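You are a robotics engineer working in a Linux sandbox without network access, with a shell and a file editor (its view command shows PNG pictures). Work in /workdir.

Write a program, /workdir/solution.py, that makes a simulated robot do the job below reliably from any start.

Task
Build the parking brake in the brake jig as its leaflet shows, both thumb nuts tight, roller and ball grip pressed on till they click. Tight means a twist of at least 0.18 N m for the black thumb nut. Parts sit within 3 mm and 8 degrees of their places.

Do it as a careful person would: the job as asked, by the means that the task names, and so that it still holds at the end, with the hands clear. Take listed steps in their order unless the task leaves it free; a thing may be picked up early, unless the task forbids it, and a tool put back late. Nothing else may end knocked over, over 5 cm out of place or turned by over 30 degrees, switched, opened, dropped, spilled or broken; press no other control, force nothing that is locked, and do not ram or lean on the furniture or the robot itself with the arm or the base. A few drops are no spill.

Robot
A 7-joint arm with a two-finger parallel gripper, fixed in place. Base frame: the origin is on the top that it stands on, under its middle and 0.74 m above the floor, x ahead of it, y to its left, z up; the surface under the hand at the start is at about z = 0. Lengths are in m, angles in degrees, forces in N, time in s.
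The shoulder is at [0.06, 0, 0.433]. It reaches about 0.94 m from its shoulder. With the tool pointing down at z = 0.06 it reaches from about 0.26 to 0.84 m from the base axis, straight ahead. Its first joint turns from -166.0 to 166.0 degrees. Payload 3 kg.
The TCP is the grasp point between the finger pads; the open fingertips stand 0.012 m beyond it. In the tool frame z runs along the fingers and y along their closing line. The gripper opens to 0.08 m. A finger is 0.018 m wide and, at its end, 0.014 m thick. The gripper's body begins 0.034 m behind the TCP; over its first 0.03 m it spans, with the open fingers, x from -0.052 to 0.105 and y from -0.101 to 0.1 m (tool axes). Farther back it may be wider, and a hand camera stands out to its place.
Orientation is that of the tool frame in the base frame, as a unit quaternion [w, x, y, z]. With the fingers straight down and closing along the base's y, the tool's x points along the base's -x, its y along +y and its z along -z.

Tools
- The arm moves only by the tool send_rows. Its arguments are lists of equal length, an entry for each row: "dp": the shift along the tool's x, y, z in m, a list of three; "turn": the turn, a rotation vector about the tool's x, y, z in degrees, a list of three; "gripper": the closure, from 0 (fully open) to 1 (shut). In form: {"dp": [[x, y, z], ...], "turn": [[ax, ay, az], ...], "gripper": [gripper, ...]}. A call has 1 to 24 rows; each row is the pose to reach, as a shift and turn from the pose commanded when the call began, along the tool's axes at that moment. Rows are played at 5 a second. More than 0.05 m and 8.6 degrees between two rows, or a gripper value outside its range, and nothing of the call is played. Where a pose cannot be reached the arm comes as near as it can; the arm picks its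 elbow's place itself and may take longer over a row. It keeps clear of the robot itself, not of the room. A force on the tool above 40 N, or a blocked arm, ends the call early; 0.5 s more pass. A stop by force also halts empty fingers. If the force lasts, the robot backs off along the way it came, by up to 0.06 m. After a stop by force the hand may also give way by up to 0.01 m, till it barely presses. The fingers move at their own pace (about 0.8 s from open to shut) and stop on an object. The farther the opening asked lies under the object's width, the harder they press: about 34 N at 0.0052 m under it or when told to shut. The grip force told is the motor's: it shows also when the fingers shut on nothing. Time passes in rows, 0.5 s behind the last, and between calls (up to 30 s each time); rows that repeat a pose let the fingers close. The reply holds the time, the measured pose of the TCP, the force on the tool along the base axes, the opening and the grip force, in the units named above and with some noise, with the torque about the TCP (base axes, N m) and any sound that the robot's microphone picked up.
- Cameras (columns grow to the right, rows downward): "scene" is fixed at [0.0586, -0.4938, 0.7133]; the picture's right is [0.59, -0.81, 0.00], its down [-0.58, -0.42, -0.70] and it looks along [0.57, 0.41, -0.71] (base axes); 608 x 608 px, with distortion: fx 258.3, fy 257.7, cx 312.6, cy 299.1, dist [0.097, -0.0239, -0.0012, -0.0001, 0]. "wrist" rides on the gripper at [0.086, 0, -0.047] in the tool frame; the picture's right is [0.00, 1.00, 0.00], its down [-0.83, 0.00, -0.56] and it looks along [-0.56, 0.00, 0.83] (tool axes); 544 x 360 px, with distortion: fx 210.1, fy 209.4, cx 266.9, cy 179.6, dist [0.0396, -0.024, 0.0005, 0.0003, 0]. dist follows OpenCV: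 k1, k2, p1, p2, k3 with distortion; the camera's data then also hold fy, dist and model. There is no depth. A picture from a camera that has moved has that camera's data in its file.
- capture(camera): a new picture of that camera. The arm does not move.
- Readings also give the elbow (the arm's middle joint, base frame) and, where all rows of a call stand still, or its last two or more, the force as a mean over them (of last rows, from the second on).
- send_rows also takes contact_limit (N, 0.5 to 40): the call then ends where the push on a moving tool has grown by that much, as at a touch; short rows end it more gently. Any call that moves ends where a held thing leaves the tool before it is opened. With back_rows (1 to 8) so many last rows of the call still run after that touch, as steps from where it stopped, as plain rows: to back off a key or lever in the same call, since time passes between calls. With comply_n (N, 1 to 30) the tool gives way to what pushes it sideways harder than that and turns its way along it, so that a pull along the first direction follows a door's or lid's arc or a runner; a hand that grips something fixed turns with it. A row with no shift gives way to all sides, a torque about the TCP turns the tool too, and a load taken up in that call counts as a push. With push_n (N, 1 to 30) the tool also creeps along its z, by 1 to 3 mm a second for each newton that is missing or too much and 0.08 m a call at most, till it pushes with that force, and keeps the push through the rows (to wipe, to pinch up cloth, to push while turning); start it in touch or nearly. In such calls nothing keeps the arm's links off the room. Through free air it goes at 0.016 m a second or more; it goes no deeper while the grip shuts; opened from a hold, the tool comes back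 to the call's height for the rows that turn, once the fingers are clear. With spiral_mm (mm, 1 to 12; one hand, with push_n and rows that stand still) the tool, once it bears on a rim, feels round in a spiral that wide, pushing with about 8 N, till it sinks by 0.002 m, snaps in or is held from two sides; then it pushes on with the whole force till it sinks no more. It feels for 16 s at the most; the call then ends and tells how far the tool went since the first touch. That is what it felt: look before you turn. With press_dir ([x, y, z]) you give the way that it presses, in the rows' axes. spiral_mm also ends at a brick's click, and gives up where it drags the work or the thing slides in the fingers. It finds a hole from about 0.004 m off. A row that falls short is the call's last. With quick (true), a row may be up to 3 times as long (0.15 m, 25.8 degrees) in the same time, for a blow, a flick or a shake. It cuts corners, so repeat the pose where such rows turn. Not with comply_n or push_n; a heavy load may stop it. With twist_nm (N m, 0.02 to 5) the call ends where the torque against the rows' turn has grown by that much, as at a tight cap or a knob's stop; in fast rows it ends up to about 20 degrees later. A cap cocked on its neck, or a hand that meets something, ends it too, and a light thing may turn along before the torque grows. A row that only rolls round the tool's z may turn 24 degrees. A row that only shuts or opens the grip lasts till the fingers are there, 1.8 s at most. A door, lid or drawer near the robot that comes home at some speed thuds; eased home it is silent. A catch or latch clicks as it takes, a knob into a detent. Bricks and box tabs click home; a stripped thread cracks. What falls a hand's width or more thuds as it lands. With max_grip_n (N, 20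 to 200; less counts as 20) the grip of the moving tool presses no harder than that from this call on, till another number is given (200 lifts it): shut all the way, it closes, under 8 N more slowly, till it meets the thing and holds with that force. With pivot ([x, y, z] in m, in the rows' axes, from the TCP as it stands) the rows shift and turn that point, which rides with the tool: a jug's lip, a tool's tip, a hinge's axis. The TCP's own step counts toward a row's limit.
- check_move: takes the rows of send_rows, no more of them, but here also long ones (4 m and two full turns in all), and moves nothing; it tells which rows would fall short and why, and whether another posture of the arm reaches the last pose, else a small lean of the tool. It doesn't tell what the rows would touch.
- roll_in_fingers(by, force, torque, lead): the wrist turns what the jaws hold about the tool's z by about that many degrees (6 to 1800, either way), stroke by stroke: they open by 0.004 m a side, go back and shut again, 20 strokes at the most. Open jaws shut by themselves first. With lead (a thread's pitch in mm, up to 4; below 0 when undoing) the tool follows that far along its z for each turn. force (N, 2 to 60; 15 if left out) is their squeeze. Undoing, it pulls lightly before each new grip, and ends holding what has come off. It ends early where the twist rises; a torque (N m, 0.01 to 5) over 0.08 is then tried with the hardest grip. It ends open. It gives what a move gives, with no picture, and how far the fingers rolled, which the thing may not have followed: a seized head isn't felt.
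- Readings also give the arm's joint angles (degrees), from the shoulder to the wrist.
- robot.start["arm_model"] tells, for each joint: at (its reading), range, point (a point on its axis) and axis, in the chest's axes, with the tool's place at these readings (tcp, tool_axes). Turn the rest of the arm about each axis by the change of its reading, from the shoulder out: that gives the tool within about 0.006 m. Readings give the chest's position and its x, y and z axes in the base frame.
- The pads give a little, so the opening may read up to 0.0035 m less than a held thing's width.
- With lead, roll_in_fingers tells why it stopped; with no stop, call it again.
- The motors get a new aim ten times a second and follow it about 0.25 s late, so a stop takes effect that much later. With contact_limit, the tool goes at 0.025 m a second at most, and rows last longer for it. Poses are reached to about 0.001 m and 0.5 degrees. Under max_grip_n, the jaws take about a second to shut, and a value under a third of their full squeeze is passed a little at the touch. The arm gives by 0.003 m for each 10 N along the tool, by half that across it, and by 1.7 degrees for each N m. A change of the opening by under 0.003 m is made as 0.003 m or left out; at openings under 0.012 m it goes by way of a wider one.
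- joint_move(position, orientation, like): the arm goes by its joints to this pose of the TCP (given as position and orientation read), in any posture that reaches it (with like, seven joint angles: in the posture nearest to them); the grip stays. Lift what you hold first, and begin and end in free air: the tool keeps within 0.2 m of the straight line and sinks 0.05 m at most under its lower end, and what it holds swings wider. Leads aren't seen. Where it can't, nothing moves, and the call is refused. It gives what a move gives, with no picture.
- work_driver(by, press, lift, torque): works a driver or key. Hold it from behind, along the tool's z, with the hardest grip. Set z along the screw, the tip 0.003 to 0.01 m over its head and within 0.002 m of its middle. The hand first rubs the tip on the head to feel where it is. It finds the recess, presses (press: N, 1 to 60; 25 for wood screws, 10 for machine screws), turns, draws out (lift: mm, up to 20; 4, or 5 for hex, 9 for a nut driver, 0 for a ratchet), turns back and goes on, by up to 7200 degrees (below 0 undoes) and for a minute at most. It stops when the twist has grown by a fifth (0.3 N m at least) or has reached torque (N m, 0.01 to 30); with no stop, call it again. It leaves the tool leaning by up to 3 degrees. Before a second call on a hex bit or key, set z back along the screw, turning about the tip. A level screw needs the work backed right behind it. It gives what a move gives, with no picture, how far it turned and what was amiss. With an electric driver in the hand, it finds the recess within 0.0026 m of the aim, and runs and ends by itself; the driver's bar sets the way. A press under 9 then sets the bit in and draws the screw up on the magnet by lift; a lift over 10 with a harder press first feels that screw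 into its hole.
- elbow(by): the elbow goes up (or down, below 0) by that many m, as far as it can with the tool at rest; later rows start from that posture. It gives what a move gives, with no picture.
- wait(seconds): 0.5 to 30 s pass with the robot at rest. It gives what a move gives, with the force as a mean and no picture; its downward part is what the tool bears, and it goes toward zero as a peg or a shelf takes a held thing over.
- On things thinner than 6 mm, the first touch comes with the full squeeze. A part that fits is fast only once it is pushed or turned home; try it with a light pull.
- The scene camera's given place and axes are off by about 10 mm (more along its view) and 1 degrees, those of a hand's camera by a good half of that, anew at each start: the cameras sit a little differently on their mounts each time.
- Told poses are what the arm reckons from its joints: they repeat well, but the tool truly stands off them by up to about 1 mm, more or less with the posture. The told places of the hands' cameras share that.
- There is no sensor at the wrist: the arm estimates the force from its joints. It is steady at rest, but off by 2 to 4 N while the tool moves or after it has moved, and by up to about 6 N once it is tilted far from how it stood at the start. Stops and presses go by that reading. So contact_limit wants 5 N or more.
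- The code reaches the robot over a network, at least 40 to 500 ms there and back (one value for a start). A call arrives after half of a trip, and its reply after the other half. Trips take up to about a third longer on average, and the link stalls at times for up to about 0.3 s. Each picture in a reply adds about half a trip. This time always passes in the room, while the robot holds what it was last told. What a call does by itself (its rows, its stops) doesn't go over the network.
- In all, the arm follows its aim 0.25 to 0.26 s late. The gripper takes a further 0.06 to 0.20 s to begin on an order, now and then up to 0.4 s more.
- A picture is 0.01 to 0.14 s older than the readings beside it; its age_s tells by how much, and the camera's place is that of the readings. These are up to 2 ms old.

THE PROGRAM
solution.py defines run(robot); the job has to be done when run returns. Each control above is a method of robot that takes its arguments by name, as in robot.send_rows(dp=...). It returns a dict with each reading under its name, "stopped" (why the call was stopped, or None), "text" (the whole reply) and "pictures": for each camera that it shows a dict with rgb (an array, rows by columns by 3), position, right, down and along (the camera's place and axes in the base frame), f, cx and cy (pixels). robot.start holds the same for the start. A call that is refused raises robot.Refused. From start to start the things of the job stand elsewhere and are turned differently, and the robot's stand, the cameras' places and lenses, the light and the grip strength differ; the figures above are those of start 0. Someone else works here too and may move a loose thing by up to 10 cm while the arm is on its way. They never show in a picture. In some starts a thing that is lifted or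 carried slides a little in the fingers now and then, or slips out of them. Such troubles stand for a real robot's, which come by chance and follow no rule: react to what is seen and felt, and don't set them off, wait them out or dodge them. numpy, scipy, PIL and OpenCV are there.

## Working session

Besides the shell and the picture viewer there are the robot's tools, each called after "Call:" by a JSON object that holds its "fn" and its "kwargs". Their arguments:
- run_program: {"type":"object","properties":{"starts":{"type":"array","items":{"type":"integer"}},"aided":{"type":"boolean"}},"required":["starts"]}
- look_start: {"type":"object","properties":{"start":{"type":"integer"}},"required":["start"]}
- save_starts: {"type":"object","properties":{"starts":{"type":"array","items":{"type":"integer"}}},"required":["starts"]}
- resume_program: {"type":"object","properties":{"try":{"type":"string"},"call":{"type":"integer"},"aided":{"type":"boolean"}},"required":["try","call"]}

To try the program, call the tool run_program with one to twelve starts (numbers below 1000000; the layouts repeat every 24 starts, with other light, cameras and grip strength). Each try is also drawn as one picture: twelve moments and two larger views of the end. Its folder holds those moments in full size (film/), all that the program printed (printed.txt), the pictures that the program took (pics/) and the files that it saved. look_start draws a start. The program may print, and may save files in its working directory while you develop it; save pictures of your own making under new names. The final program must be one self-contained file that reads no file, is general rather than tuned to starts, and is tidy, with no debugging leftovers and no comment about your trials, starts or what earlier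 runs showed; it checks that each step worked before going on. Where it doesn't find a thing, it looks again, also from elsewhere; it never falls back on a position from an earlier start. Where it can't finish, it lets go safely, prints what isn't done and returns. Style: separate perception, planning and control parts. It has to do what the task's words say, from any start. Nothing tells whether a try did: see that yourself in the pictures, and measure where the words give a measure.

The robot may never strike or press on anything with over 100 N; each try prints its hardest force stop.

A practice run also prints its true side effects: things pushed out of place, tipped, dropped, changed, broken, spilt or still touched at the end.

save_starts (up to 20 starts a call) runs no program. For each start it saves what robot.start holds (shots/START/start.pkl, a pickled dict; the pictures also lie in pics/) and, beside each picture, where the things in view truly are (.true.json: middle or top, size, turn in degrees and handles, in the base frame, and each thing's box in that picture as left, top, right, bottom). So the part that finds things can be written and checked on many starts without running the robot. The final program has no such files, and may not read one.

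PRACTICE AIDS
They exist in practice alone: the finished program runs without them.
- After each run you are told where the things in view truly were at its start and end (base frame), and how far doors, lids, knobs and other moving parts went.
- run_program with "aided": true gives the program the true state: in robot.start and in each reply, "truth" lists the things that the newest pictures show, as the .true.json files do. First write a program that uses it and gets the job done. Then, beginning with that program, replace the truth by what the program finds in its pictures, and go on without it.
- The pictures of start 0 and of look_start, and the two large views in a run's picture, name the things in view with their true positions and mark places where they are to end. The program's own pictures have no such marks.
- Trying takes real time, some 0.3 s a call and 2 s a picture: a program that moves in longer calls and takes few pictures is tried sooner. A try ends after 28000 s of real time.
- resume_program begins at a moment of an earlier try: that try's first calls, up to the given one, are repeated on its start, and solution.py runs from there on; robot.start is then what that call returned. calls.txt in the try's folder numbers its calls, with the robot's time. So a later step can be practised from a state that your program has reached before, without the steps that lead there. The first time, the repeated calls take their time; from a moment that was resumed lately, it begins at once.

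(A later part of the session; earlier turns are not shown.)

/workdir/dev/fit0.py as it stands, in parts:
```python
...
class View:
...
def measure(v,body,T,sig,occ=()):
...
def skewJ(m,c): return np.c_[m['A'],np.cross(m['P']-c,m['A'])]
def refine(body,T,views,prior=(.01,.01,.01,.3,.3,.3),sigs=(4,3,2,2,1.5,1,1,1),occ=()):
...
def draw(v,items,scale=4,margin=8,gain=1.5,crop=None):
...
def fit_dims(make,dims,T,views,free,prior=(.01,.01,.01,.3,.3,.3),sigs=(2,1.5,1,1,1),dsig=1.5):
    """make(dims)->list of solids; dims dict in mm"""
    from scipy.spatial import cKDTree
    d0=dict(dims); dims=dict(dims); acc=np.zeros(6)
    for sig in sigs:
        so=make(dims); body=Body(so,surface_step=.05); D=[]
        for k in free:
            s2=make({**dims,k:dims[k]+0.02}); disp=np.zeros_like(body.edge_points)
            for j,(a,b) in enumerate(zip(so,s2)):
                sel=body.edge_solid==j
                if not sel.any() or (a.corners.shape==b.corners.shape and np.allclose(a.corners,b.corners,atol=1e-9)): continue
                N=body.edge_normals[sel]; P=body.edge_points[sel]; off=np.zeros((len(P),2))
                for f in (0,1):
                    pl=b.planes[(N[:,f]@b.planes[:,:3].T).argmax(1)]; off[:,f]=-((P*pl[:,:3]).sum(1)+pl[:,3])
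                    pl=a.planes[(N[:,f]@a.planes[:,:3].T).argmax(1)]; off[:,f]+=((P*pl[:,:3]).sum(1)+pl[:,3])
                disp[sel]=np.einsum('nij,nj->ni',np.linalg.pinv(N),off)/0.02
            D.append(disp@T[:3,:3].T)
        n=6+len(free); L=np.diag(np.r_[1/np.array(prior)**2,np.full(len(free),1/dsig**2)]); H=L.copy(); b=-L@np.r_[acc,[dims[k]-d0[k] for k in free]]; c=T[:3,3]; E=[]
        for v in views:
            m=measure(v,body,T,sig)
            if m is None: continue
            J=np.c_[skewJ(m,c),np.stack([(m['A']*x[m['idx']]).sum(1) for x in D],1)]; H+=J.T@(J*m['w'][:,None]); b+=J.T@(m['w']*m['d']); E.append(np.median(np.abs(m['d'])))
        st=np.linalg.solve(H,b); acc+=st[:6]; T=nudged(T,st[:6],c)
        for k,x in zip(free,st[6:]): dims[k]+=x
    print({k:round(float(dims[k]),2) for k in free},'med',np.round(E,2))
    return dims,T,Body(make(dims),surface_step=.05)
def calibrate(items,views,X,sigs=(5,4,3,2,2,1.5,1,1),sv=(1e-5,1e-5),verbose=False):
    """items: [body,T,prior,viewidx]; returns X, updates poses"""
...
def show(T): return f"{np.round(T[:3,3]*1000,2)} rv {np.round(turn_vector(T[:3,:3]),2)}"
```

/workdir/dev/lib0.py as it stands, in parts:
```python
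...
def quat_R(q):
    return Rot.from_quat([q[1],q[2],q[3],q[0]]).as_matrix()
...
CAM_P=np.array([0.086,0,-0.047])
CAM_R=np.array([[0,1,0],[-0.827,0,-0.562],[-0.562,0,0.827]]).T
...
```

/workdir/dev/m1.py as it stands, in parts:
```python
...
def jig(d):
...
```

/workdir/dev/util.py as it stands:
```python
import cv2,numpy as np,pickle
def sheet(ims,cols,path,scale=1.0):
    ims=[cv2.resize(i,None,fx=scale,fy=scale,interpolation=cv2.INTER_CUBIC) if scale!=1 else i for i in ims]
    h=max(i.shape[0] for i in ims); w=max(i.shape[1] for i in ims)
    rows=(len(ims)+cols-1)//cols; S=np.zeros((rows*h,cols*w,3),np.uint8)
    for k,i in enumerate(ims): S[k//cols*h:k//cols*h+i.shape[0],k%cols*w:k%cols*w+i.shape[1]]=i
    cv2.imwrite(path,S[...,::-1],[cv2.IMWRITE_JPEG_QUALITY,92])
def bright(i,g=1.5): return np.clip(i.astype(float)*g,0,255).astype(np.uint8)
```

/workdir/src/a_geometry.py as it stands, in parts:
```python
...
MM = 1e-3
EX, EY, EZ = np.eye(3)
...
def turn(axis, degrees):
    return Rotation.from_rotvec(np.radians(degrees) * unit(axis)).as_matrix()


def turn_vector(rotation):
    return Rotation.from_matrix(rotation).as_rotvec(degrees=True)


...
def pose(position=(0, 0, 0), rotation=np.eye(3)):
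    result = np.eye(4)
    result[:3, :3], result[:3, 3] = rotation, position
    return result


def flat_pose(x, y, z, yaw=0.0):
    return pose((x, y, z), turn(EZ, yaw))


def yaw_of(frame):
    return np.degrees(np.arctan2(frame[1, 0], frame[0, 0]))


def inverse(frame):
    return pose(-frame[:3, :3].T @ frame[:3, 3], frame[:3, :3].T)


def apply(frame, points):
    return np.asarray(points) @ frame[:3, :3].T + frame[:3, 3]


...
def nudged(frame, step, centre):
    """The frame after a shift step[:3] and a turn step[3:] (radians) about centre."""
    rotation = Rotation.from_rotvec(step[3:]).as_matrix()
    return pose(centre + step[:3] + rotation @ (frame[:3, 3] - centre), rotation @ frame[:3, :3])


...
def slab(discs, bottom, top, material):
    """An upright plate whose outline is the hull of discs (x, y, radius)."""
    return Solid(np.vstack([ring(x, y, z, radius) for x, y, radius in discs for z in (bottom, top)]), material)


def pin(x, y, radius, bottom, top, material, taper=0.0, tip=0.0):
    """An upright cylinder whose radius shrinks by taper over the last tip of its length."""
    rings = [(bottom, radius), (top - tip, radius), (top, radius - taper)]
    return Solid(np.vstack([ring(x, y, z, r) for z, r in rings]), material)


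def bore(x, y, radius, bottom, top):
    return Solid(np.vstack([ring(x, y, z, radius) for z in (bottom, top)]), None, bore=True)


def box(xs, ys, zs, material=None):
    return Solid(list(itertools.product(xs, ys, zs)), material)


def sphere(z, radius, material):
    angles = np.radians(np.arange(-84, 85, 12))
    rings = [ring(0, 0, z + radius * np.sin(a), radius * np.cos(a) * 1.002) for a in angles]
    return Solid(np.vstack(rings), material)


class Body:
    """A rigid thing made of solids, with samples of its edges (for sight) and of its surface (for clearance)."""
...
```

View /workdir/dev/v/a.jpg

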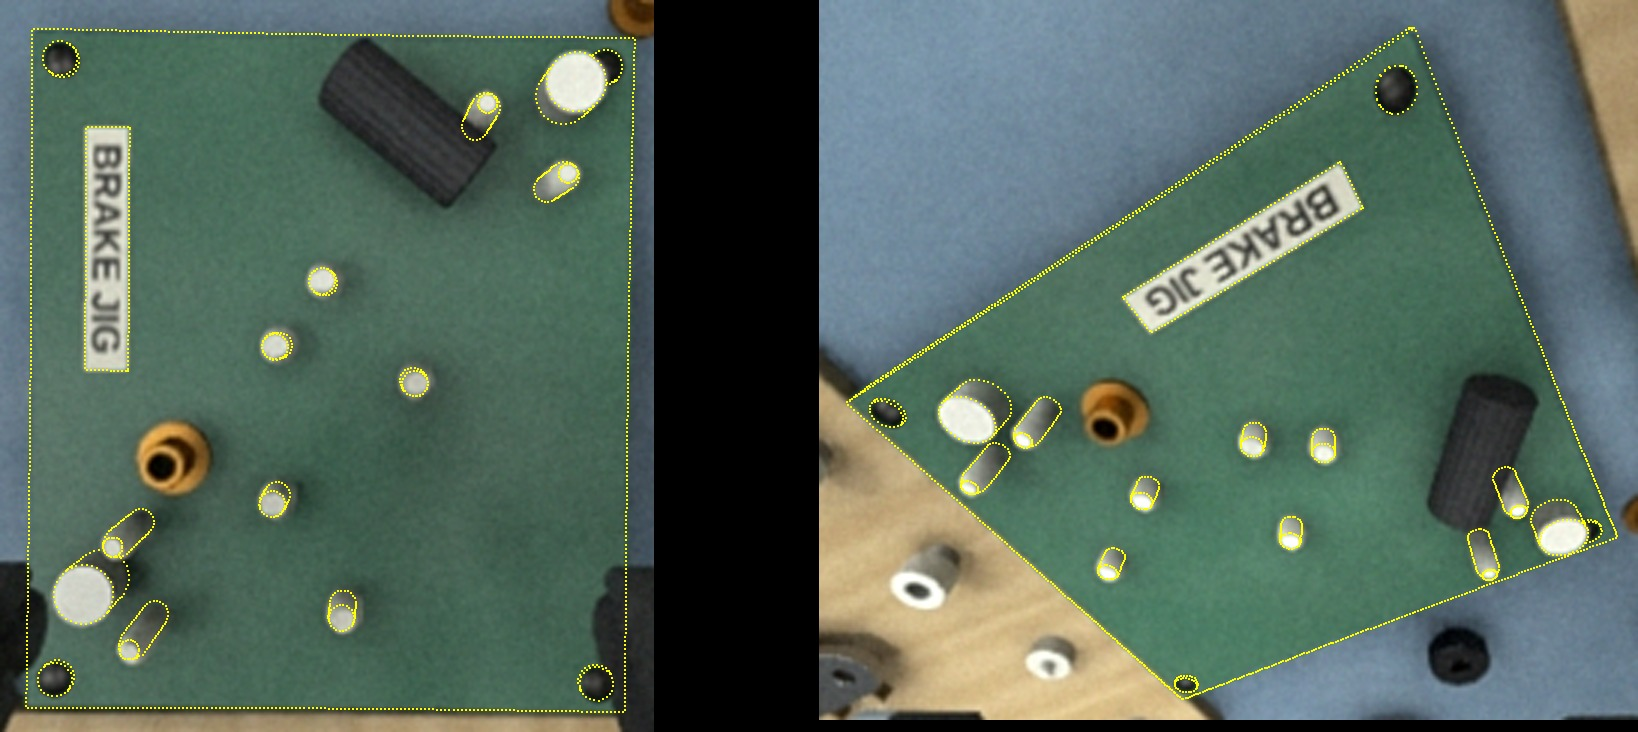

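```bash
cd /workdir/dev; export OMP_NUM_THREADS=1 OPENBLAS_NUM_THREADS=1; cat > m2.py <<'E'
from fit0 import *
from lib0 import quat_R
from scipy.optimize import least_squares
exec(open('m1.py').read().split('d=dict')[0])
d,T,X=pickle.load(open('jig.pkl','rb')); d.update(pr=5,pt=1.8,pl=3.5,pz=24,gr=4,cz=15.5,ct=1.5)
flat=(1e-6,)*6
for it in range(3):
    B=Body(jig(d),surface_step=.05)
    for v in V[:11]:
        if it==0: v.pose=v.told@X
        T2=refine(B,T,[v],sigs=(5,4,3,2,2,1.5,1,1) if it==0 else (1.5,1,1)); v.pose=T@inverse(T2)@v.pose
    d,T,B=fit_dims(jig,d,T,V[:11],[k for k in d if k not in('w',)],flat,sigs=(1.2,1))
from lib0 import CAM_R,CAM_P
for mode in ('cam','tool'):
    told=[v.told if mode=='cam' else pose(l['pos'],quat_R(l['quat']))@pose((.0857,0,-.0477),Rotation.from_matrix(CAM_R).as_matrix()) for v,l in zip(V[:11],L)]
    def res(x,full=False):
        X=nudged(np.eye(4),x[:6],np.zeros(3)); W=nudged(np.eye(4),x[6:12],T[:3,3]); r=[]
        for t,v in zip(told,V):
            a=t@X; b=W@pose(T[:3,3]+(v.pose[:3,3]-T[:3,3])*(1+x[12]),v.pose[:3,:3]); D=a@inverse(b); c=T[:3,3]
            r.append(np.r_[(apply(D,c)-c)*1000,turn_vector(D[:3,:3])*3])
        return (np.array(r),X,W) if full else np.ravel(r)
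    x=least_squares(res,np.zeros(13)).x; r,X,W=res(x,True)
    print(mode,show(X),show(W@T),'scale',x[12]); print(np.round(r/[1,1,1,3,3,3],2))
    if mode=='cam': pickle.dump((d,W@T,X),open('jig2.pkl','wb'))
E
python3 m2.py | tail -26
```

```text
{'h': 88.47, 'pr': 4.41, 'pz': 23.45, 'pt': 0.98, 'pl': 3.74, 'gr': 3.99, 'gz': 34.0, 'gt': 1.45, 'gl': 3.72, 'sr': 8.22, 'sz': 25.1, 'lx0': -71.9, 'lx1': 0.04, 'ly0': -72.66, 'ly1': -60.01, 'cx': 91.06, 'cy': 79.79, 'cr': 4.75, 'cz': 14.52, 'ct': -0.41, 'px0': -26.66, 'py0': -2.06, 'px1': -8.02, 'py1': -15.16, 'px2': 2.19, 'py2': 24.65, 'px3': 36.75, 'py3': -15.11, 'px4': 69.07, 'py4': 4.78, 'gx0': -73.68, 'gy0': 41.74, 'gx1': -55.46, 'gy1': 63.4, 'gx2': 45.49, 'gy2': -55.68, 'gx3': 73.17, 'gy3': -50.92, 'sx0': -82.68, 'sy0': 67.96, 'sx1': 61.75, 'sy1': -67.22} med [0.39 0.26 0.22 0.24 0.25 0.22 0.27 0.25 0.26 0.22 0.23]
{'h': 88.46, 'pr': 4.36, 'pz': 23.37, 'pt': 0.9, 'pl': 3.91, 'gr': 4.0, 'gz': 33.94, 'gt': 1.45, 'gl': 3.72, 'sr': 8.22, 'sz': 25.04, 'lx0': -71.9, 'lx1': 0.06, 'ly0': -72.65, 'ly1': -59.99, 'cx': 91.05, 'cy': 79.79, 'cr': 4.78, 'cz': 14.41, 'ct': -0.38, 'px0': -26.64, 'py0': -2.08, 'px1': -8.0, 'py1': -15.19, 'px2': 2.2, 'py2': 24.65, 'px3': 36.74, 'py3': -15.1, 'px4': 69.08, 'py4': 4.81, 'gx0': -73.68, 'gy0': 41.76, 'gx1': -55.47, 'gy1': 63.41, 'gx2': 45.52, 'gy2': -55.65, 'gx3': 73.23, 'gy3': -50.88, 'sx0': -82.67, 'sy0': 67.95, 'sx1': 61.79, 'sy1': -67.21} med [0.4  0.26 0.22 0.24 0.25 0.22 0.27 0.25 0.25 0.22 0.23]
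cam [ 7.94 -0.36  5.67] rv [-0.39 -0.16 -0.39] [420.48 285.63   0.65] rv [ 0.02 -0.21 -0.01] scale -0.016038408471409842
[[ 0.28 -0.17  0.54  0.14 -1.35  0.  ]
 [ 0.31  0.03  0.65  0.1  -0.42  0.  ]
 [-0.17 -0.01  0.35  0.05 -0.22  0.05]
 [ 0.13  0.2   0.72  0.21 -0.13  0.03]
 [-0.28 -0.18 -0.33  0.14  0.49 -0.02]
 [ 0.15 -0.01 -0.58 -0.18  0.43 -0.05]
 [-0.07 -0.09  0.25 -0.23  0.48 -0.05]
 [-0.5   0.33 -0.5   0.05  0.28  0.04]
 [ 0.18 -0.02 -0.35 -0.08 -0.18  0.06]
 [-0.08 -0.03 -0.35 -0.04  0.18  0.05]
 [ 0.01 -0.06 -0.36 -0.17  0.42 -0.11]]
tool [ 8.02 -0.54  5.68] rv [-0.4  -0.15 -0.35] [419.97 284.99   0.43] rv [-0.03 -0.15 -0.09] scale -0.015929073030068495
[[ 0.32 -0.07  0.63  0.16 -1.39 -0.06]
 [ 0.07  0.21  0.63  0.12 -0.39 -0.1 ]
 [-0.38  0.02  0.67  0.01 -0.17  0.12]
 [ 0.09 -0.12  0.76  0.14 -0.05  0.05]
 [-0.18 -0.21 -0.27  0.15  0.49 -0.03]
 [ 0.28  0.02 -0.75 -0.17  0.49  0.04]
 [-0.15 -0.02 -0.22 -0.17  0.46 -0.04]
 [-0.12  0.39 -0.7   0.07  0.18  0.11]
 [-0.12  0.12 -0.15 -0.05 -0.18  0.02]
 [-0.03 -0.22 -0.34 -0.1   0.21 -0.02]
 [ 0.19 -0.13 -0.26 -0.15  0.35 -0.1 ]]
```

```bash
cd /workdir/dev; export OMP_NUM_THREADS=1 OPENBLAS_NUM_THREADS=1; python3 - <<'E'
s=open('fit0.py').read()
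a=s.index("        so=make(dims); body=Body"); b=s.index("        n=6+len(free)")
blk=s[a:b]
s+='''
def dim_jac(make,dims,free,T):
'''+blk.replace('\n        ','\n    ').replace('        so=','    so=')+'''    return body,D
def joint(make,dims,free,T,prior,views,X,sigs,sv=(.0004,.0015),intr=(1e-4,)*4,dsig=1.5,init=None):
    nf=len(free); o0=16+nf; n=o0+6*len(views); acc=np.zeros(n); dims=dict(dims)
    if init is not None: acc[o0:]=np.ravel(init)
    L=np.diag(1/np.r_[[.02]*3,[.03]*3,prior,intr,[dsig]*nf,np.tile([sv[0]]*3+[sv[1]]*3,len(views))]**2)
    for sig in sigs:
        body,D=dim_jac(make,dims,free,T); H=L.copy(); b=-L@acc; E=[]
        for k,v in enumerate(views):
            o=o0+6*k; v.pose=nudged(v.told@X,acc[o:o+6],T[:3,3])
            m=measure(v,body,T,sig)
            J=np.zeros((len(m['d']),n)); Jc=-skewJ(m,v.pose[:3,3]); R=v.pose[:3,:3]
            J[:,:3]=Jc[:,:3]@R; J[:,3:6]=Jc[:,3:]@R; J[:,6:12]=skewJ(m,T[:3,3]); J[:,o:o+6]=-J[:,6:12]
            e=m['uv']-v.c; J[:,12]=(m['n']*e).sum(1); J[:,13:15]=m['n']; J[:,15]=J[:,12]*((e/v.f)**2).sum(1)
            if nf: J[:,16:o0]=np.stack([(m['A']*x[m['idx']]).sum(1) for x in D],1)
            w=m['w']*4; H+=J.T@(J*w[:,None]); b+=J.T@(w*m['d']); E.append(np.median(np.abs(m['d'])))
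        st=np.linalg.solve(H,b); acc+=st; X=X@nudged(np.eye(4),st[:6],np.zeros(3)); T=nudged(T,st[6:12],T[:3,3])
        for k,x in zip(free,st[16:]): dims[k]+=x
        for v in views: v.f=v.f*(1+st[12]); v.c=v.c+st[13:15]; v.dist=v.dist+[st[15],0,0,0,0]
        print('X',show(X),'T',show(T),'intr',np.round(acc[12:16],4),'med',round(np.mean(E),3))
    N=acc[o0:].reshape(-1,6)
    for k,v in enumerate(views): v.pose=nudged(v.told@X,N[k],T[:3,3])
    return dims,T,X,N
'''
open('fit0.py','w').write(s)
E
cat > m3.py <<'E'
from fit0 import *
exec(open('m1.py').read().split('d=dict')[0])
d,T,X=pickle.load(open('jig2.pkl','rb'))
for k in d:
    if k[:2] in('px','py','gx','gy','sx','sy','lx','ly','cx','cy') or k in 'wh': d[k]*=0.984
d.update(cz=14.8,ct=0.3,pr=4.5,pt=1.5,pl=3,pz=23)
free=[k for k in d if k not in('cz','ct','pl')]
d,T,X,N=joint(jig,d,free,T,(.01,.01,.01,.01,.01,.1),V[:11],X,(3,2,2,1.5,1,1,1,1))
print(np.round(N*[1e3,1e3,1e3,57.3,57.3,57.3],2)); print({k:round(float(x),2) for k,x in d.items()})
pickle.dump((d,T,X,N),open('jig3.pkl','wb'))
d,T,X,N=joint(jig,d,free,T,(.01,.01,.01,.01,.01,.1),V[:11],X,(1,1,1,1,1),intr=(.02,4,4,.02),init=N)
print(np.round(N*[1e3,1e3,1e3,57.3,57.3,57.3],2))
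E
python3 m3.py
```

```text
X [ 8.14 -0.54  2.96] rv [-0.44 -0.19 -0.25] T [4.2091e+02 2.8539e+02 4.2000e-01] rv [ 0.03 -0.09 -0.18] intr [ 0. -0. -0. -0.] med 0.36
X [ 8.1  -0.77  3.19] rv [-0.5  -0.18 -0.25] T [4.2094e+02 2.8540e+02 3.4000e-01] rv [ 0.01 -0.07 -0.19] intr [ 0. -0. -0. -0.] med 0.271
X [ 8.11 -0.83  3.2 ] rv [-0.51 -0.18 -0.24] T [4.2097e+02 2.8539e+02 3.0000e-01] rv [ 0.   -0.06 -0.2 ] intr [ 0. -0. -0. -0.] med 0.266
X [ 8.03 -0.94  4.24] rv [-0.54 -0.17 -0.22] T [4.2092e+02 2.8545e+02 2.3000e-01] rv [ 0.01 -0.05 -0.22] intr [ 0. -0. -0. -0.] med 0.262
X [ 7.96 -1.    4.66] rv [-0.55 -0.16 -0.22] T [4.2091e+02 2.8547e+02 2.0000e-01] rv [ 0.   -0.03 -0.21] intr [ 0. -0. -0. -0.] med 0.254
X [ 7.92 -0.99  4.78] rv [-0.55 -0.15 -0.23] T [4.2092e+02 2.8548e+02 1.7000e-01] rv [-0.01 -0.01 -0.19] intr [ 0. -0. -0. -0.] med 0.251
X [ 7.9  -0.96  4.73] rv [-0.54 -0.14 -0.25] T [4.2095e+02 2.8548e+02 1.4000e-01] rv [-0.02  0.01 -0.18] intr [ 0. -0. -0.  0.] med 0.25
X [ 7.89 -0.93  4.79] rv [-0.53 -0.14 -0.25] T [4.2096e+02 2.8548e+02 1.1000e-01] rv [-0.03  0.02 -0.18] intr [ 0. -0. -0.  0.] med 0.249
[[-0.21  0.1   0.38 -0.07  0.24  0.04]
 [-0.16  0.04 -0.4  -0.08  0.25  0.03]
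 [ 0.25  0.16 -0.27 -0.15  0.02  0.  ]
 [ 0.01 -0.17 -0.49  0.1   0.11 -0.01]
 [ 0.4   0.15  0.37  0.06 -0.32  0.02]
 [-0.19 -0.06  0.56  0.11 -0.24 -0.  ]
 [ 0.21  0.03 -0.16  0.04 -0.46 -0.01]
 [ 0.09 -0.03 -0.55  0.12  0.35  0.03]
 [-0.04 -0.    0.41  0.06 -0.01 -0.05]
 [-0.14 -0.1  -0.24 -0.08  0.28 -0.04]
 [-0.21 -0.13  0.38 -0.09 -0.23 -0.01]]
{'w': 99.46, 'h': 87.37, 'pr': 4.05, 'pz': 23.41, 'pt': 0.55, 'pl': 3.0, 'gr': 3.93, 'gz': 34.0, 'gt': 1.42, 'gl': 3.64, 'sr': 8.1, 'sz': 25.25, 'lx0': -71.43, 'lx1': -0.29, 'ly0': -71.74, 'ly1': -59.24, 'cx': 90.03, 'cy': 78.8, 'cr': 5.33, 'cz': 14.8, 'ct': 0.3, 'px0': -26.78, 'py0': -2.19, 'px1': -8.32, 'py1': -15.23, 'px2': 1.69, 'py2': 24.29, 'px3': 35.93, 'py3': -15.04, 'px4': 67.86, 'py4': 4.63, 'gx0': -73.35, 'gy0': 41.24, 'gx1': -55.4, 'gy1': 62.66, 'gx2': 44.53, 'gy2': -55.0, 'gx3': 71.82, 'gy3': -50.26, 'sx0': -82.21, 'sy0': 67.07, 'sx1': 60.56, 'sy1': -66.37}
X [ 7.77 -1.41  4.85] rv [-0.42 -0.15 -0.28] T [4.2100e+02 2.8546e+02 1.2000e-01] rv [-0.02  0.02 -0.14] intr [-2.500e-03 -1.604e-01 -9.235e-01  7.000e-04] med 0.25
X [ 7.75 -1.51  4.85] rv [-0.39 -0.15 -0.28] T [4.2101e+02 2.8545e+02 1.2000e-01] rv [-0.01  0.02 -0.14] intr [-3.0000e-03 -2.1580e-01 -1.1228e+00  9.0000e-04] med 0.25
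X [ 7.74 -1.52  4.84] rv [-0.38 -0.15 -0.28] T [4.2102e+02 2.8545e+02 1.1000e-01] rv [-0.01  0.03 -0.14] intr [-3.1000e-03 -2.3180e-01 -1.1704e+00  9.0000e-04] med 0.249
X [ 7.74 -1.53  4.89] rv [-0.38 -0.16 -0.28] T [4.2102e+02 2.8545e+02 1.1000e-01] rv [-0.01  0.03 -0.14] intr [-3.1000e-03 -2.3660e-01 -1.1921e+00  9.0000e-04] med 0.249
X [ 7.75 -1.53  4.84] rv [-0.38 -0.16 -0.28] T [4.2102e+02 2.8545e+02 1.1000e-01] rv [-0.01  0.03 -0.14] intr [-3.1000e-03 -2.4220e-01 -1.1925e+00  9.0000e-04] med 0.249
[[-0.52 -0.    0.4  -0.07  0.23  0.03]
 [-0.03  0.07 -0.31 -0.07  0.14  0.03]
 [ 0.24  0.28 -0.23 -0.07  0.01  0.01]
 [ 0.11 -0.25 -0.37  0.01  0.04 -0.01]
 [ 0.46  0.08  0.24  0.14 -0.3   0.04]
 [-0.12 -0.07  0.45  0.08 -0.15 -0.02]
 [ 0.23  0.07 -0.22 -0.02 -0.43 -0.03]
 [ 0.05  0.02 -0.63  0.06  0.31  0.03]
 [-0.09  0.05  0.53  0.12  0.05 -0.05]
 [-0.11 -0.07 -0.12 -0.06  0.21 -0.01]
 [-0.23 -0.17  0.26 -0.15 -0.1  -0.01]]
```

```bash
cd /workdir/dev; export OMP_NUM_THREADS=1 OPENBLAS_NUM_THREADS=1; cat > m4.py <<'E'
from fit0 import *
L=pickle.load(open('/workdir/runs/006_start6/log.pkl','rb'))
_,TJ,X,_=pickle.load(open('jig3.pkl','rb')); V=[View(l['pic'],X) for l in L]
def mount(d): return [slab([(0,0,d['r']),(d['L'],0,d['r'])],0,d['t'],'black'),box((d['x0'],d['x1']),(d['y0'],d['y1']),(0,d['bz']),'black')]+[s for x in (0,d['L']) for s in (pin(x,0,d['sr'],d['t'],d['sz'],'black'),pin(x,0,d['tr'],d['sz'],d['top'],'steel',d['tt'],2))]
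def shoe(d): return [pin(0,0,d['R'],0,d['t'],'steel'),slab([(0,0,d['r']),(d['L'],0,d['r'])],0,d['t'],'steel'),bore(0,0,d['b'],0,d['t']),pin(d['px'],0,d['pr'],d['t'],d['pz'],'steel',.5,1),pin(d['L'],0,d['qr'],d['t'],d['qz'],'steel',.5,1)]
def lever(d): return [pin(0,0,d['R'],0,d['t'],'blue'),slab([(0,0,d['r0']),(d['px'],0,d['r1'])],0,d['t'],'blue'),slab([(0,0,d['r2']),(d['L'],0,d['r3'])],0,d['t'],'blue'),bore(0,0,d['b'],0,d['t']),pin(d['px'],0,d['pr'],d['t'],d['pz'],'steel',.5,1),pin(d['qx'],0,d['qr'],d['t'],d['qz'],'steel',.5,1)]
def bush(d): return [pin(0,0,d['R'],0,d['t'],'bronze'),pin(0,0,d['r'],d['t'],d['h'],'bronze'),bore(0,0,d['b'],0,d['h'])]
def nut(d): return [pin(0,0,d['R'],d['z'],d['h'],'black'),pin(0,0,8,0,d['z'],'black'),bore(0,0,d['b'],0,d['h'])]
def ball(d): return [sphere(d['z'],d['R'],'red'),pin(0,0,d['r'],0,12,'red')]
def roller(d): return [pin(0,0,d['R'],0,d['h'],'black',d['tp'],45)]
def collar(d): return [pin(0,0,d['R'],0,d['h'],'white'),bore(0,0,d['b'],0,d['h'])]
def link(d): return [slab([(0,0,d['r']),(d['L'],0,d['r'])],0,d['t'],'orange'),bore(0,0,d['b'],0,d['t']),bore(d['L'],0,d['b'],0,d['t'])]
def cover(d): return [slab([(0,0,d['r']),(d['L'],0,d['r']),(d['ax'],d['ay'],d['ar'])],0,d['t'],'grey'),bore(0,0,d['b'],0,d['t']),bore(d['L'],0,d['b'],0,d['t'])]
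def lie(yaw,tilt): return turn(EZ,yaw)@turn(EY,tilt)
J={
'mount':(mount,dict(r=13.5,L=56,t=8,x0=39,x1=67,y0=19,y1=50.5,bz=40,sr=4,sz=35,tr=4,top=50,tt=1),(11,12),(.242,.087,.025),[turn(EZ,-35+a) for a in(0,90,180,270)],1),
'shoe':(shoe,dict(R=12,r=9,L=72,t=10,b=6.5,px=40,pr=2.5,pz=19,qr=5,qz=46),(15,16,17,18),(.276,.453,.023),[turn(EZ,-16+a) for a in(0,180)],1),
'lever':(lever,dict(R=12,t=10,r0=9,r1=8,px=28,r2=9,r3=8,L=-97,b=6.5,pr=2.5,pz=19,qx=-97,qr=3,qz=24),(19,20,21,22),(.112,.36,.026),[turn(EZ,76+a)@turn(EY,b)@turn(EX,c) for a in(0,180) for b in(-10,0,10) for c in (-15,0,15)],0),
'bush':(bush,dict(R=9.5,t=2,r=6,h=14,b=4.2),(23,24,25,26,1,2,3),(.445,.241,.021),[np.eye(3)],1),
'nut':(nut,dict(R=12.5,z=6,h=16,b=4.5),(27,28,29,30,10),(.399,.409,.008),[np.eye(3)],1),
'ball':(ball,dict(R=15,z=22,r=8),(31,32,33,34),(.456,.457,.015),[lie(a,82) for a in range(0,360,30)],0),
'roller':(roller,dict(R=11,h=46,tp=.3),(35,36,37,38,1,6,10),(.351,.306,.025),[lie(a,90) for a in range(0,180,15)],0),
'collar':(collar,dict(R=8.5,h=11,b=4.2),(39,40,41,42),(.546,.26,.024),[np.eye(3)],1),
'link':(link,dict(r=8,L=46,t=7,b=3.5),(43,44,45,46),(.646,.203,.0215),[np.eye(3)],1),
'cover':(cover,dict(r=13,L=56,t=6,b=4.5,ax=28,ay=-25,ar=4),(47,48,49,50),(.646,.273,.021),[np.eye(3)],1)}
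ims=[]; out={}
for n in sys.argv[1:]:
    mk,d,vi,c,Rs,flat=J[n]; vs=[V[i] for i in vi]; B=Body(mk(d),surface_step=.05); best=None
    pr=(.01,.01,.0002,.001,.001,.3) if flat else (.01,.01,.003,.2,.2,.3)
    for R in Rs:
        T=refine(B,pose(np.array(c)-R@B.centre,R),vs,pr,sigs=(4,3,2,1.5))
        ms=[measure(v,B,T,1) for v in vs]; sc=sum(m['w'].sum() for m in ms)/sum(m['ln'].sum() for m in ms)
        if best is None or sc>best[0]: best=(sc,T)
    print(n,round(best[0],2),end=' '); d,T,B=fit_dims(mk,d,best[1],vs,list(d),pr,sigs=(3,2,2,1.5,1,1),dsig=2.5)
    print('   centre',np.round(1000*apply(T,B.centre),1),'size',np.round(1000*np.ptp(B.corners,axis=0),1),round(yaw_of(T),1))
    ims+=[cv2.resize(i,None,fx=400/max(i.shape),fy=400/max(i.shape),interpolation=cv2.INTER_AREA) for i in [draw(v,[(B,T)],5,gain=1.8) for v in vs[:4]]]
sheet(ims,4,'v/a.jpg')
E
python3 m4.py shoe lever cover mount; cp v/a.jpg v/b.jpg; python3 m4.py bush nut ball roller collar link
```

```text
shoe 0.54 {'R': 12.06, 'r': 9.08, 'L': 72.98, 't': 9.47, 'b': 6.7, 'px': 40.46, 'pr': 2.5, 'pz': 20.81, 'qr': 4.85, 'qz': 46.57} med [0.2  0.21 0.3  0.27]
   centre [275.9 453.4  23.4] size [94.2 24.2 46.6] -15.8
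lever 0.34 {'R': 11.93, 't': 9.73, 'r0': 9.12, 'r1': 8.81, 'px': 28.3, 'r2': 8.92, 'r3': 8.92, 'L': -95.95, 'b': 6.58, 'pr': 2.56, 'pz': 20.23, 'qx': -96.12, 'qr': 3.66, 'qz': 24.52} med [0.7  0.29 0.23 0.59]
   centre [111.3 359.9  27.2] size [142.   23.9  24.5] -104.3
cover 0.41 {'r': 13.06, 'L': 56.99, 't': 5.42, 'b': 4.58, 'ax': 28.7, 'ay': -21.77, 'ar': 7.8} med [0.4  0.25 0.26 0.23]
   centre [645.8 273.9  21.6] size [83.2 42.7  5.4] 0.1
mount 0.26 {'r': 14.26, 'L': 56.71, 't': 6.96, 'x0': 40.45, 'x1': 69.95, 'y0': 17.49, 'y1': 50.36, 'bz': 34.2, 'sr': 3.86, 'sz': 35.4, 'tr': 3.84, 'top': 49.98, 'tt': 0.76} med [0.37 0.41]
   centre [241.7  88.2  25.4] size [85.3 64.7 50. ] -35.1
bush 0.48 {'R': 10.04, 't': 3.26, 'r': 5.05, 'h': 13.14, 'b': 3.89} med [0.54 0.72 0.58 0.48 0.5  0.54 0.45]
   centre [445.1 241.2  21. ] size [20.1 20.1 13.1] 18.6
nut 0.46 {'R': 13.03, 'z': 6.52, 'h': 15.09, 'b': 4.81} med [0.09 0.25 0.21 0.23 0.73]
   centre [398.9 409.8   7.6] size [26.1 26.1 15.1] -2.5
ball 0.39 {'R': 15.7, 'z': 21.49, 'r': 8.82} med [0.26 0.22 0.2  0.24]
   centre [456.  457.3  15.3] size [31.5 31.5 37.1] 152.1
roller 0.45 {'R': 11.05, 'h': 46.16, 'tp': -0.16} med [0.27 0.26 0.4  0.31 0.34 0.41 0.28]
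   centre [351.  306.6  25. ] size [22.5 22.5 46.2] -41.5
collar 0.54 {'R': 9.0, 'h': 10.77, 'b': 4.3} med [0.06 0.24 0.18 0.24]
   centre [545.9 260.4  23.8] size [18.1 18.1 10.8] -2.2
link 0.54 {'r': 8.04, 'L': 47.29, 't': 6.54, 'b': 3.6} med [0.17 0.22 0.22 0.25]
   centre [646.1 204.   22.1] size [63.4 16.1  6.5] 0.2
```

View /workdir/dev/v/b.jpg

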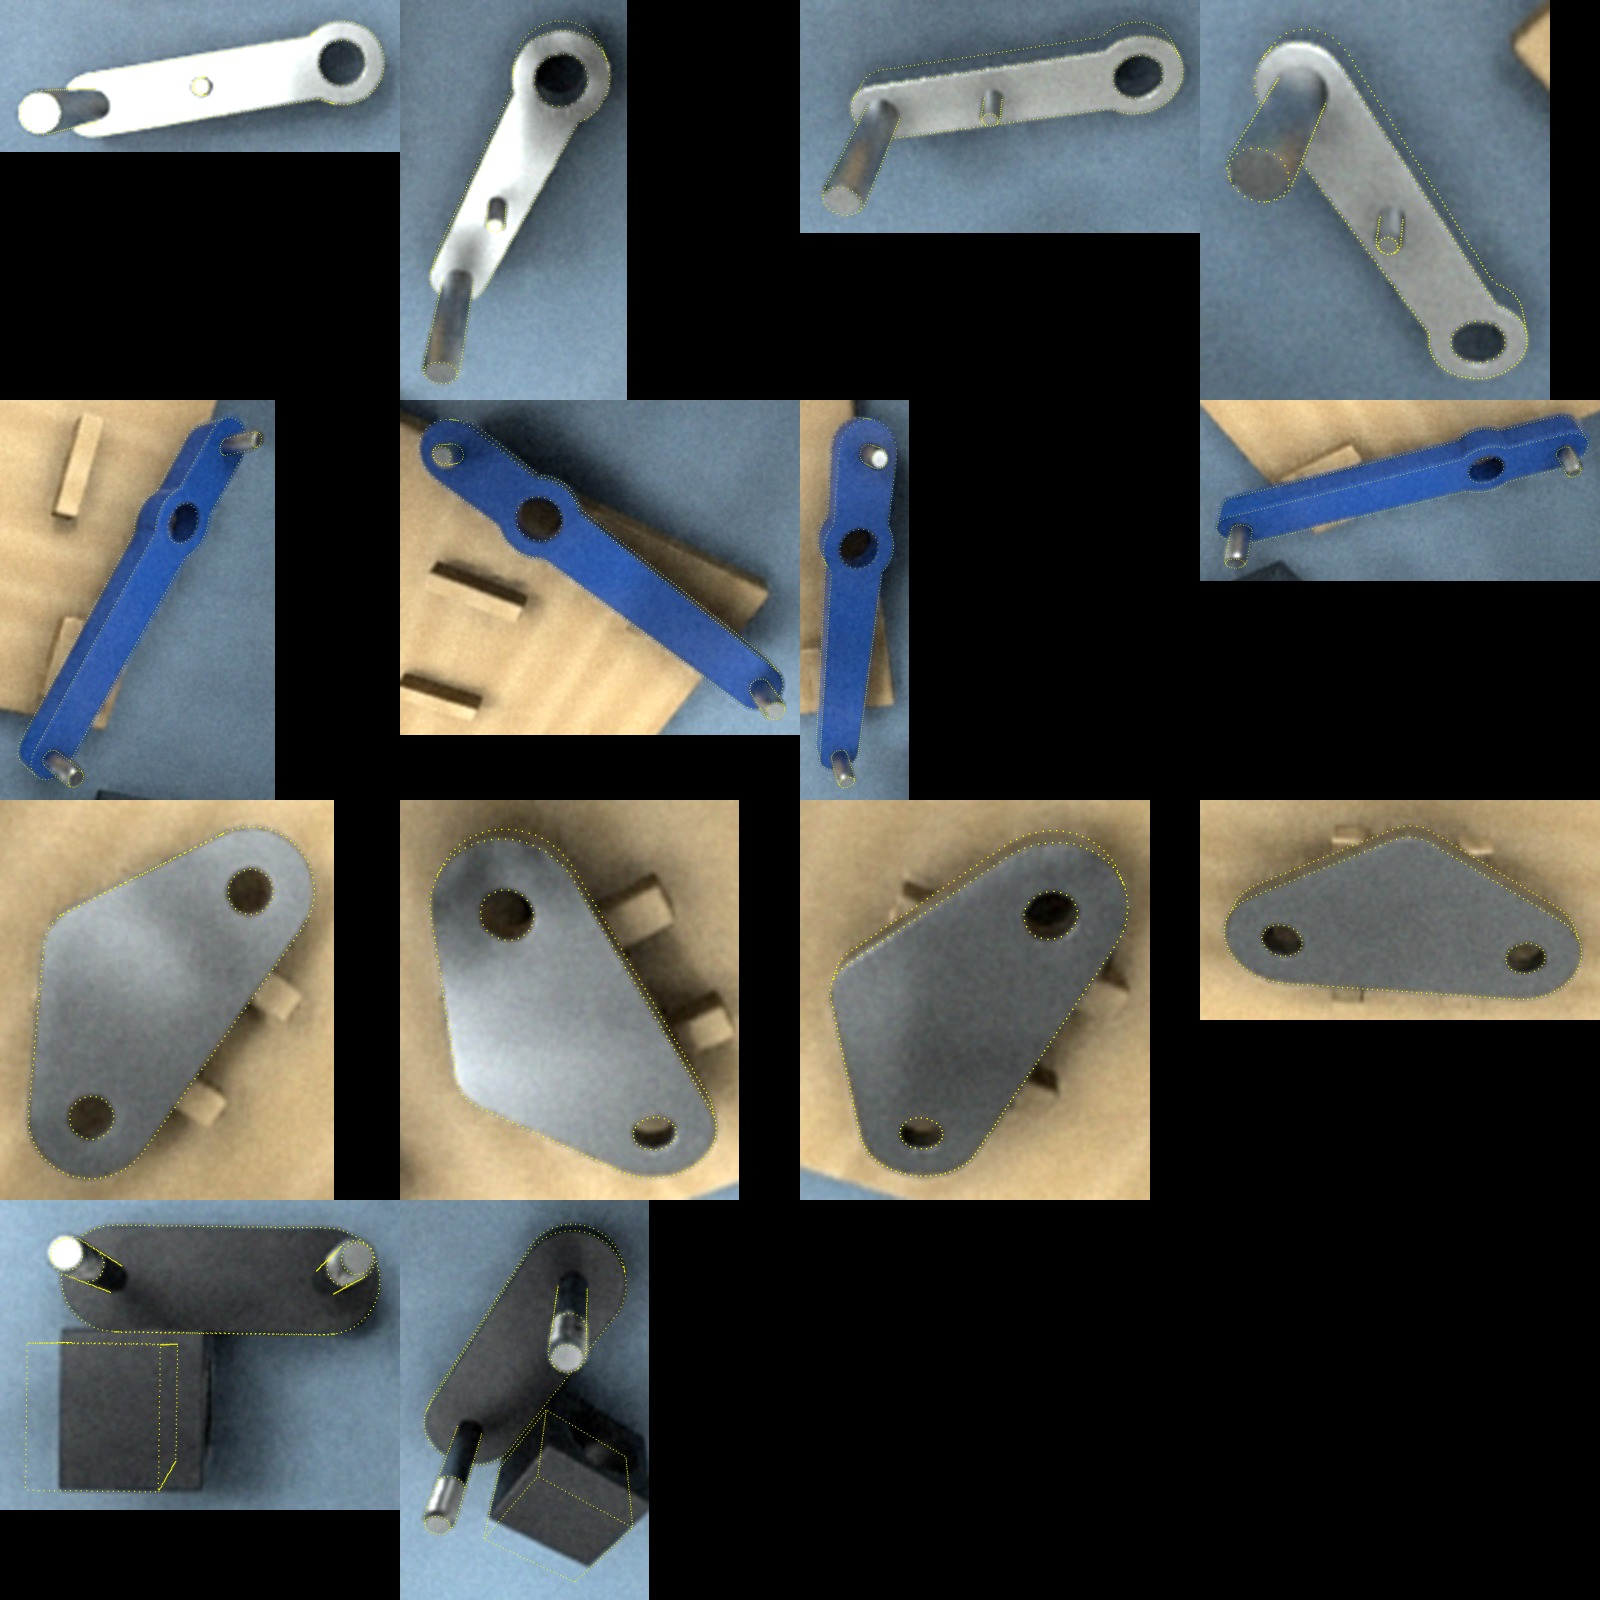

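```bash
cd /workdir
cat > src/d_kinematics.py <<'E'


# ======================================================================================================================
# Planning: the arm's kinematics
# ======================================================================================================================

class Kinematics:
    """The seven-joint arm. Joint angles are those of the readings."""
    LINKS = ((0, 0.0, 0), (0, 0, -90), (0, 0.316, 90), (0.0825, 0, 90), (-0.0825, 0.384, -90), (0, 0, 90),
             (0.088, 0, 90))
    SIGNS = np.array([1, 1, 1, -1, 1, -1, 1])
    ZEROS = np.array([0, 0, 0, 0, 0, 180, 45])
    TOOL = flat_pose(0, 0, 0.2072, 135)
    POSTURE_WEIGHTS = np.array([0, 0, 1.0, 0, 0.7, 0, 0.02])
    # Spheres (link, x, y, z, radius) round the elbow, the forearm and the wrist.
    SPHERES = np.array([
        (3, 0, 0, 0.05, 0.06), (3, 0, 0, -0.05, 0.06), (3, -0.08, 0.08, 0, 0.06), (4, 0, 0, -0.23, 0.058),
        (4, 0, 0.045, -0.18, 0.045), (4, 0, 0.08, -0.12, 0.035), (4, 0, 0.085, -0.06, 0.038), (4, 0, 0.08, 0, 0.052),
        (4, 0, 0.03, 0, 0.052), (5, 0, 0, 0.005, 0.052), (5, 0.088, 0.04, 0, 0.048), (5, 0.088, -0.015, 0, 0.048),
        (6, 0, 0, 0.075, 0.046), (6, 0.035, 0.035, 0.083, 0.026), (6, 0.05, 0.05, 0.083, 0.022)])

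    def __init__(self, start):
        model = start['arm_model']
        self.shoulder = np.array(start['chest position']) + model['point'][0]
        self.low, self.high = np.array(model['range']).T

    def frames(self, joints):
        """The frames of the seven links and of the tool, for one or many sets of joint angles."""
        angles = np.radians(np.asarray(joints) * self.SIGNS + self.ZEROS)
        frame, frames = pose(self.shoulder), []
        for k, (reach, rise, twist) in enumerate(self.LINKS):
            spin = np.zeros(angles.shape[:-1] + (4, 4))
            spin[..., 0, 0] = spin[..., 1, 1] = np.cos(angles[..., k])
            spin[..., 1, 0] = np.sin(angles[..., k])
            spin[..., 0, 1] = -spin[..., 1, 0]
            spin[..., 2, 2], spin[..., 3, 3], spin[..., 2, 3] = 1, 1, rise
            c, s = np.cos(np.radians(twist)), np.sin(np.radians(twist))
            frame = frame @ np.array([[1, 0, 0, reach], [0, c, -s, 0], [0, s, c, 0], [0, 0, 0, 1]]) @ spin
            frames.append(frame)
        return np.stack(frames + [frame @ self.TOOL], -3)

    def tool(self, joints):
        return self.frames(joints)[..., 7, :, :]

    def spheres(self, joints):
        frames = self.frames(joints)[..., self.SPHERES[:, 0].astype(int), :, :]
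        return np.einsum('...ij,...j->...i', frames[..., :3, :3], self.SPHERES[:, 1:4]) + frames[..., :3, 3]

    def margin(self, joints):
        return np.minimum(joints - self.low, self.high - joints).min(-1)

    def awkwardness(self, joints):
        """How far postures are from an upright elbow and a straight wrist, and how near to a joint's end."""
        room = np.minimum(joints - self.low, self.high - joints)
        return (np.sum(self.POSTURE_WEIGHTS * (joints / 60) ** 2, -1) + np.sum(np.maximum(0, 1 - room / 14) ** 2, -1)
                + np.maximum(0, 1 - joints[..., 3] / 50) ** 2 * 4)

    def _first_guess(self, targets):
        offset = targets[:, :3, 3] - 0.15 * targets[:, :3, 2] - self.shoulder
        guess = np.tile([0.0, 25, 0, 120, 0, 35, 0], (len(targets), 1))
        guess[:, 0] = np.degrees(np.arctan2(offset[:, 1], offset[:, 0]))
        tools = self.tool(guess)
        rest = tools[:, :3, :3].transpose(0, 2, 1) @ targets[:, :3, :3]
        roll = np.degrees(np.arctan2(rest[:, 1, 0] - rest[:, 0, 1], rest[:, 0, 0] + rest[:, 1, 1]))
        middle = (self.low[6] + self.high[6]) / 2
        guess[:, 6] = np.clip((roll - middle + 180) % 360 - 180 + middle, self.low[6] + 5, self.high[6] - 5)
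        return guess

    def solve(self, targets, near=None, rounds=45):
        """Joint angles for tool poses and whether they reach them; in an easy posture, or close to the one given."""
        targets = np.asarray(targets).reshape(-1, 4, 4)
        joints = self._first_guess(targets) if near is None else np.broadcast_to(near, (len(targets), 7)).copy()
        for count in range(rounds + 1):
            frames = self.frames(joints)
            tools = frames[:, 7]
            twist = Rotation.from_matrix(targets[:, :3, :3] @ tools[:, :3, :3].transpose(0, 2, 1)).as_rotvec()
            error = np.c_[targets[:, :3, 3] - tools[:, :3, 3], 0.3 * twist]
            reached = np.linalg.norm(error, axis=1) < 0.2 * MM
            if count == rounds or (near is not None and reached.all()):
                return joints, reached
            axes = frames[:, :7, :3, 2] * self.SIGNS[:, None]
            jacobian = np.concatenate([np.cross(axes, tools[:, None, :3, 3] - frames[:, :7, :3, 3]), 0.3 * axes], 2)
            squeeze = np.maximum(0, self.low + 12 - joints) - np.maximum(0, joints - self.high + 12)
            wish = np.radians(0.4 * squeeze - (0.25 * self.POSTURE_WEIGHTS * joints if near is None else 0))
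            wish *= count < rounds - 10
            error -= np.einsum('nji,nj->ni', jacobian, wish)
            normal = jacobian.transpose(0, 2, 1) @ jacobian + 2e-4 * np.eye(6)
            step = np.degrees(wish + (jacobian @ np.linalg.solve(normal, error[..., None]))[..., 0])
            step /= np.maximum(1, np.abs(step).max(1, keepdims=True) / 15)
            joints = np.clip(joints + step, self.low + 1.5, self.high - 1.5)
E
cat > dev/e2.py <<'E'
import pickle
DOWN=np.diag([-1.,1,-1])
def quat(R):
    x,y,z,w=Rotation.from_matrix(R).as_quat(); return [float(w),float(x),float(y),float(z)]
def run(robot):
    K=Kinematics(robot.start); print(np.round(K.tool(robot.start['joint angles']),4), robot.start['position'])
    LOG=[]
    def go(T,shot=False):
        q,ok=K.solve(T)
        try: r=robot.joint_move(position=T[:3,3].tolist(),orientation=quat(T[:3,:3]),like=q[0].tolist())
        except robot.Refused as e: print('REF',np.round(q[0]),ok,e); return
        print(r['time'],ok[0],np.round(q[0]),r['joint angles'],np.round(1000*(r['position']-T[:3,3]),1),r['stopped'])
        if shot: LOG.append(dict(pic=robot.capture(camera='wrist')['pictures']['wrist']))
    look=turn(EY,34.2)
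    go(pose((.45,.1,.42),DOWN@look),True)
    go(pose((.33,-.15,.30),turn(EZ,-40)@DOWN),True)
    go(pose((.30,-.2,.25),turn(EZ,140)@DOWN),True)
    go(pose((.30,.2,.25),turn(EZ,-130)@DOWN),True)
    go(pose((.25,0,.2),turn(EY,25)@turn(EZ,170)@DOWN),True)
    go(pose((.3,0,.15),turn(EY,35)@turn(EZ,0)@DOWN),True)
    go(pose((.4,0,.15),turn(EX,45)@DOWN),True)
    go(pose((.22,-.2,.2),turn(EY,15)@turn(EZ,120)@DOWN),True)
    go(pose((.22,.2,.22),turn(EY,15)@turn(EZ,-120)@DOWN),True)
    pickle.dump(LOG,open('log.pkl','wb'))
E
cat src/a_geometry.py src/d_kinematics.py dev/e2.py > solution.py
```

```text
(no output)
```

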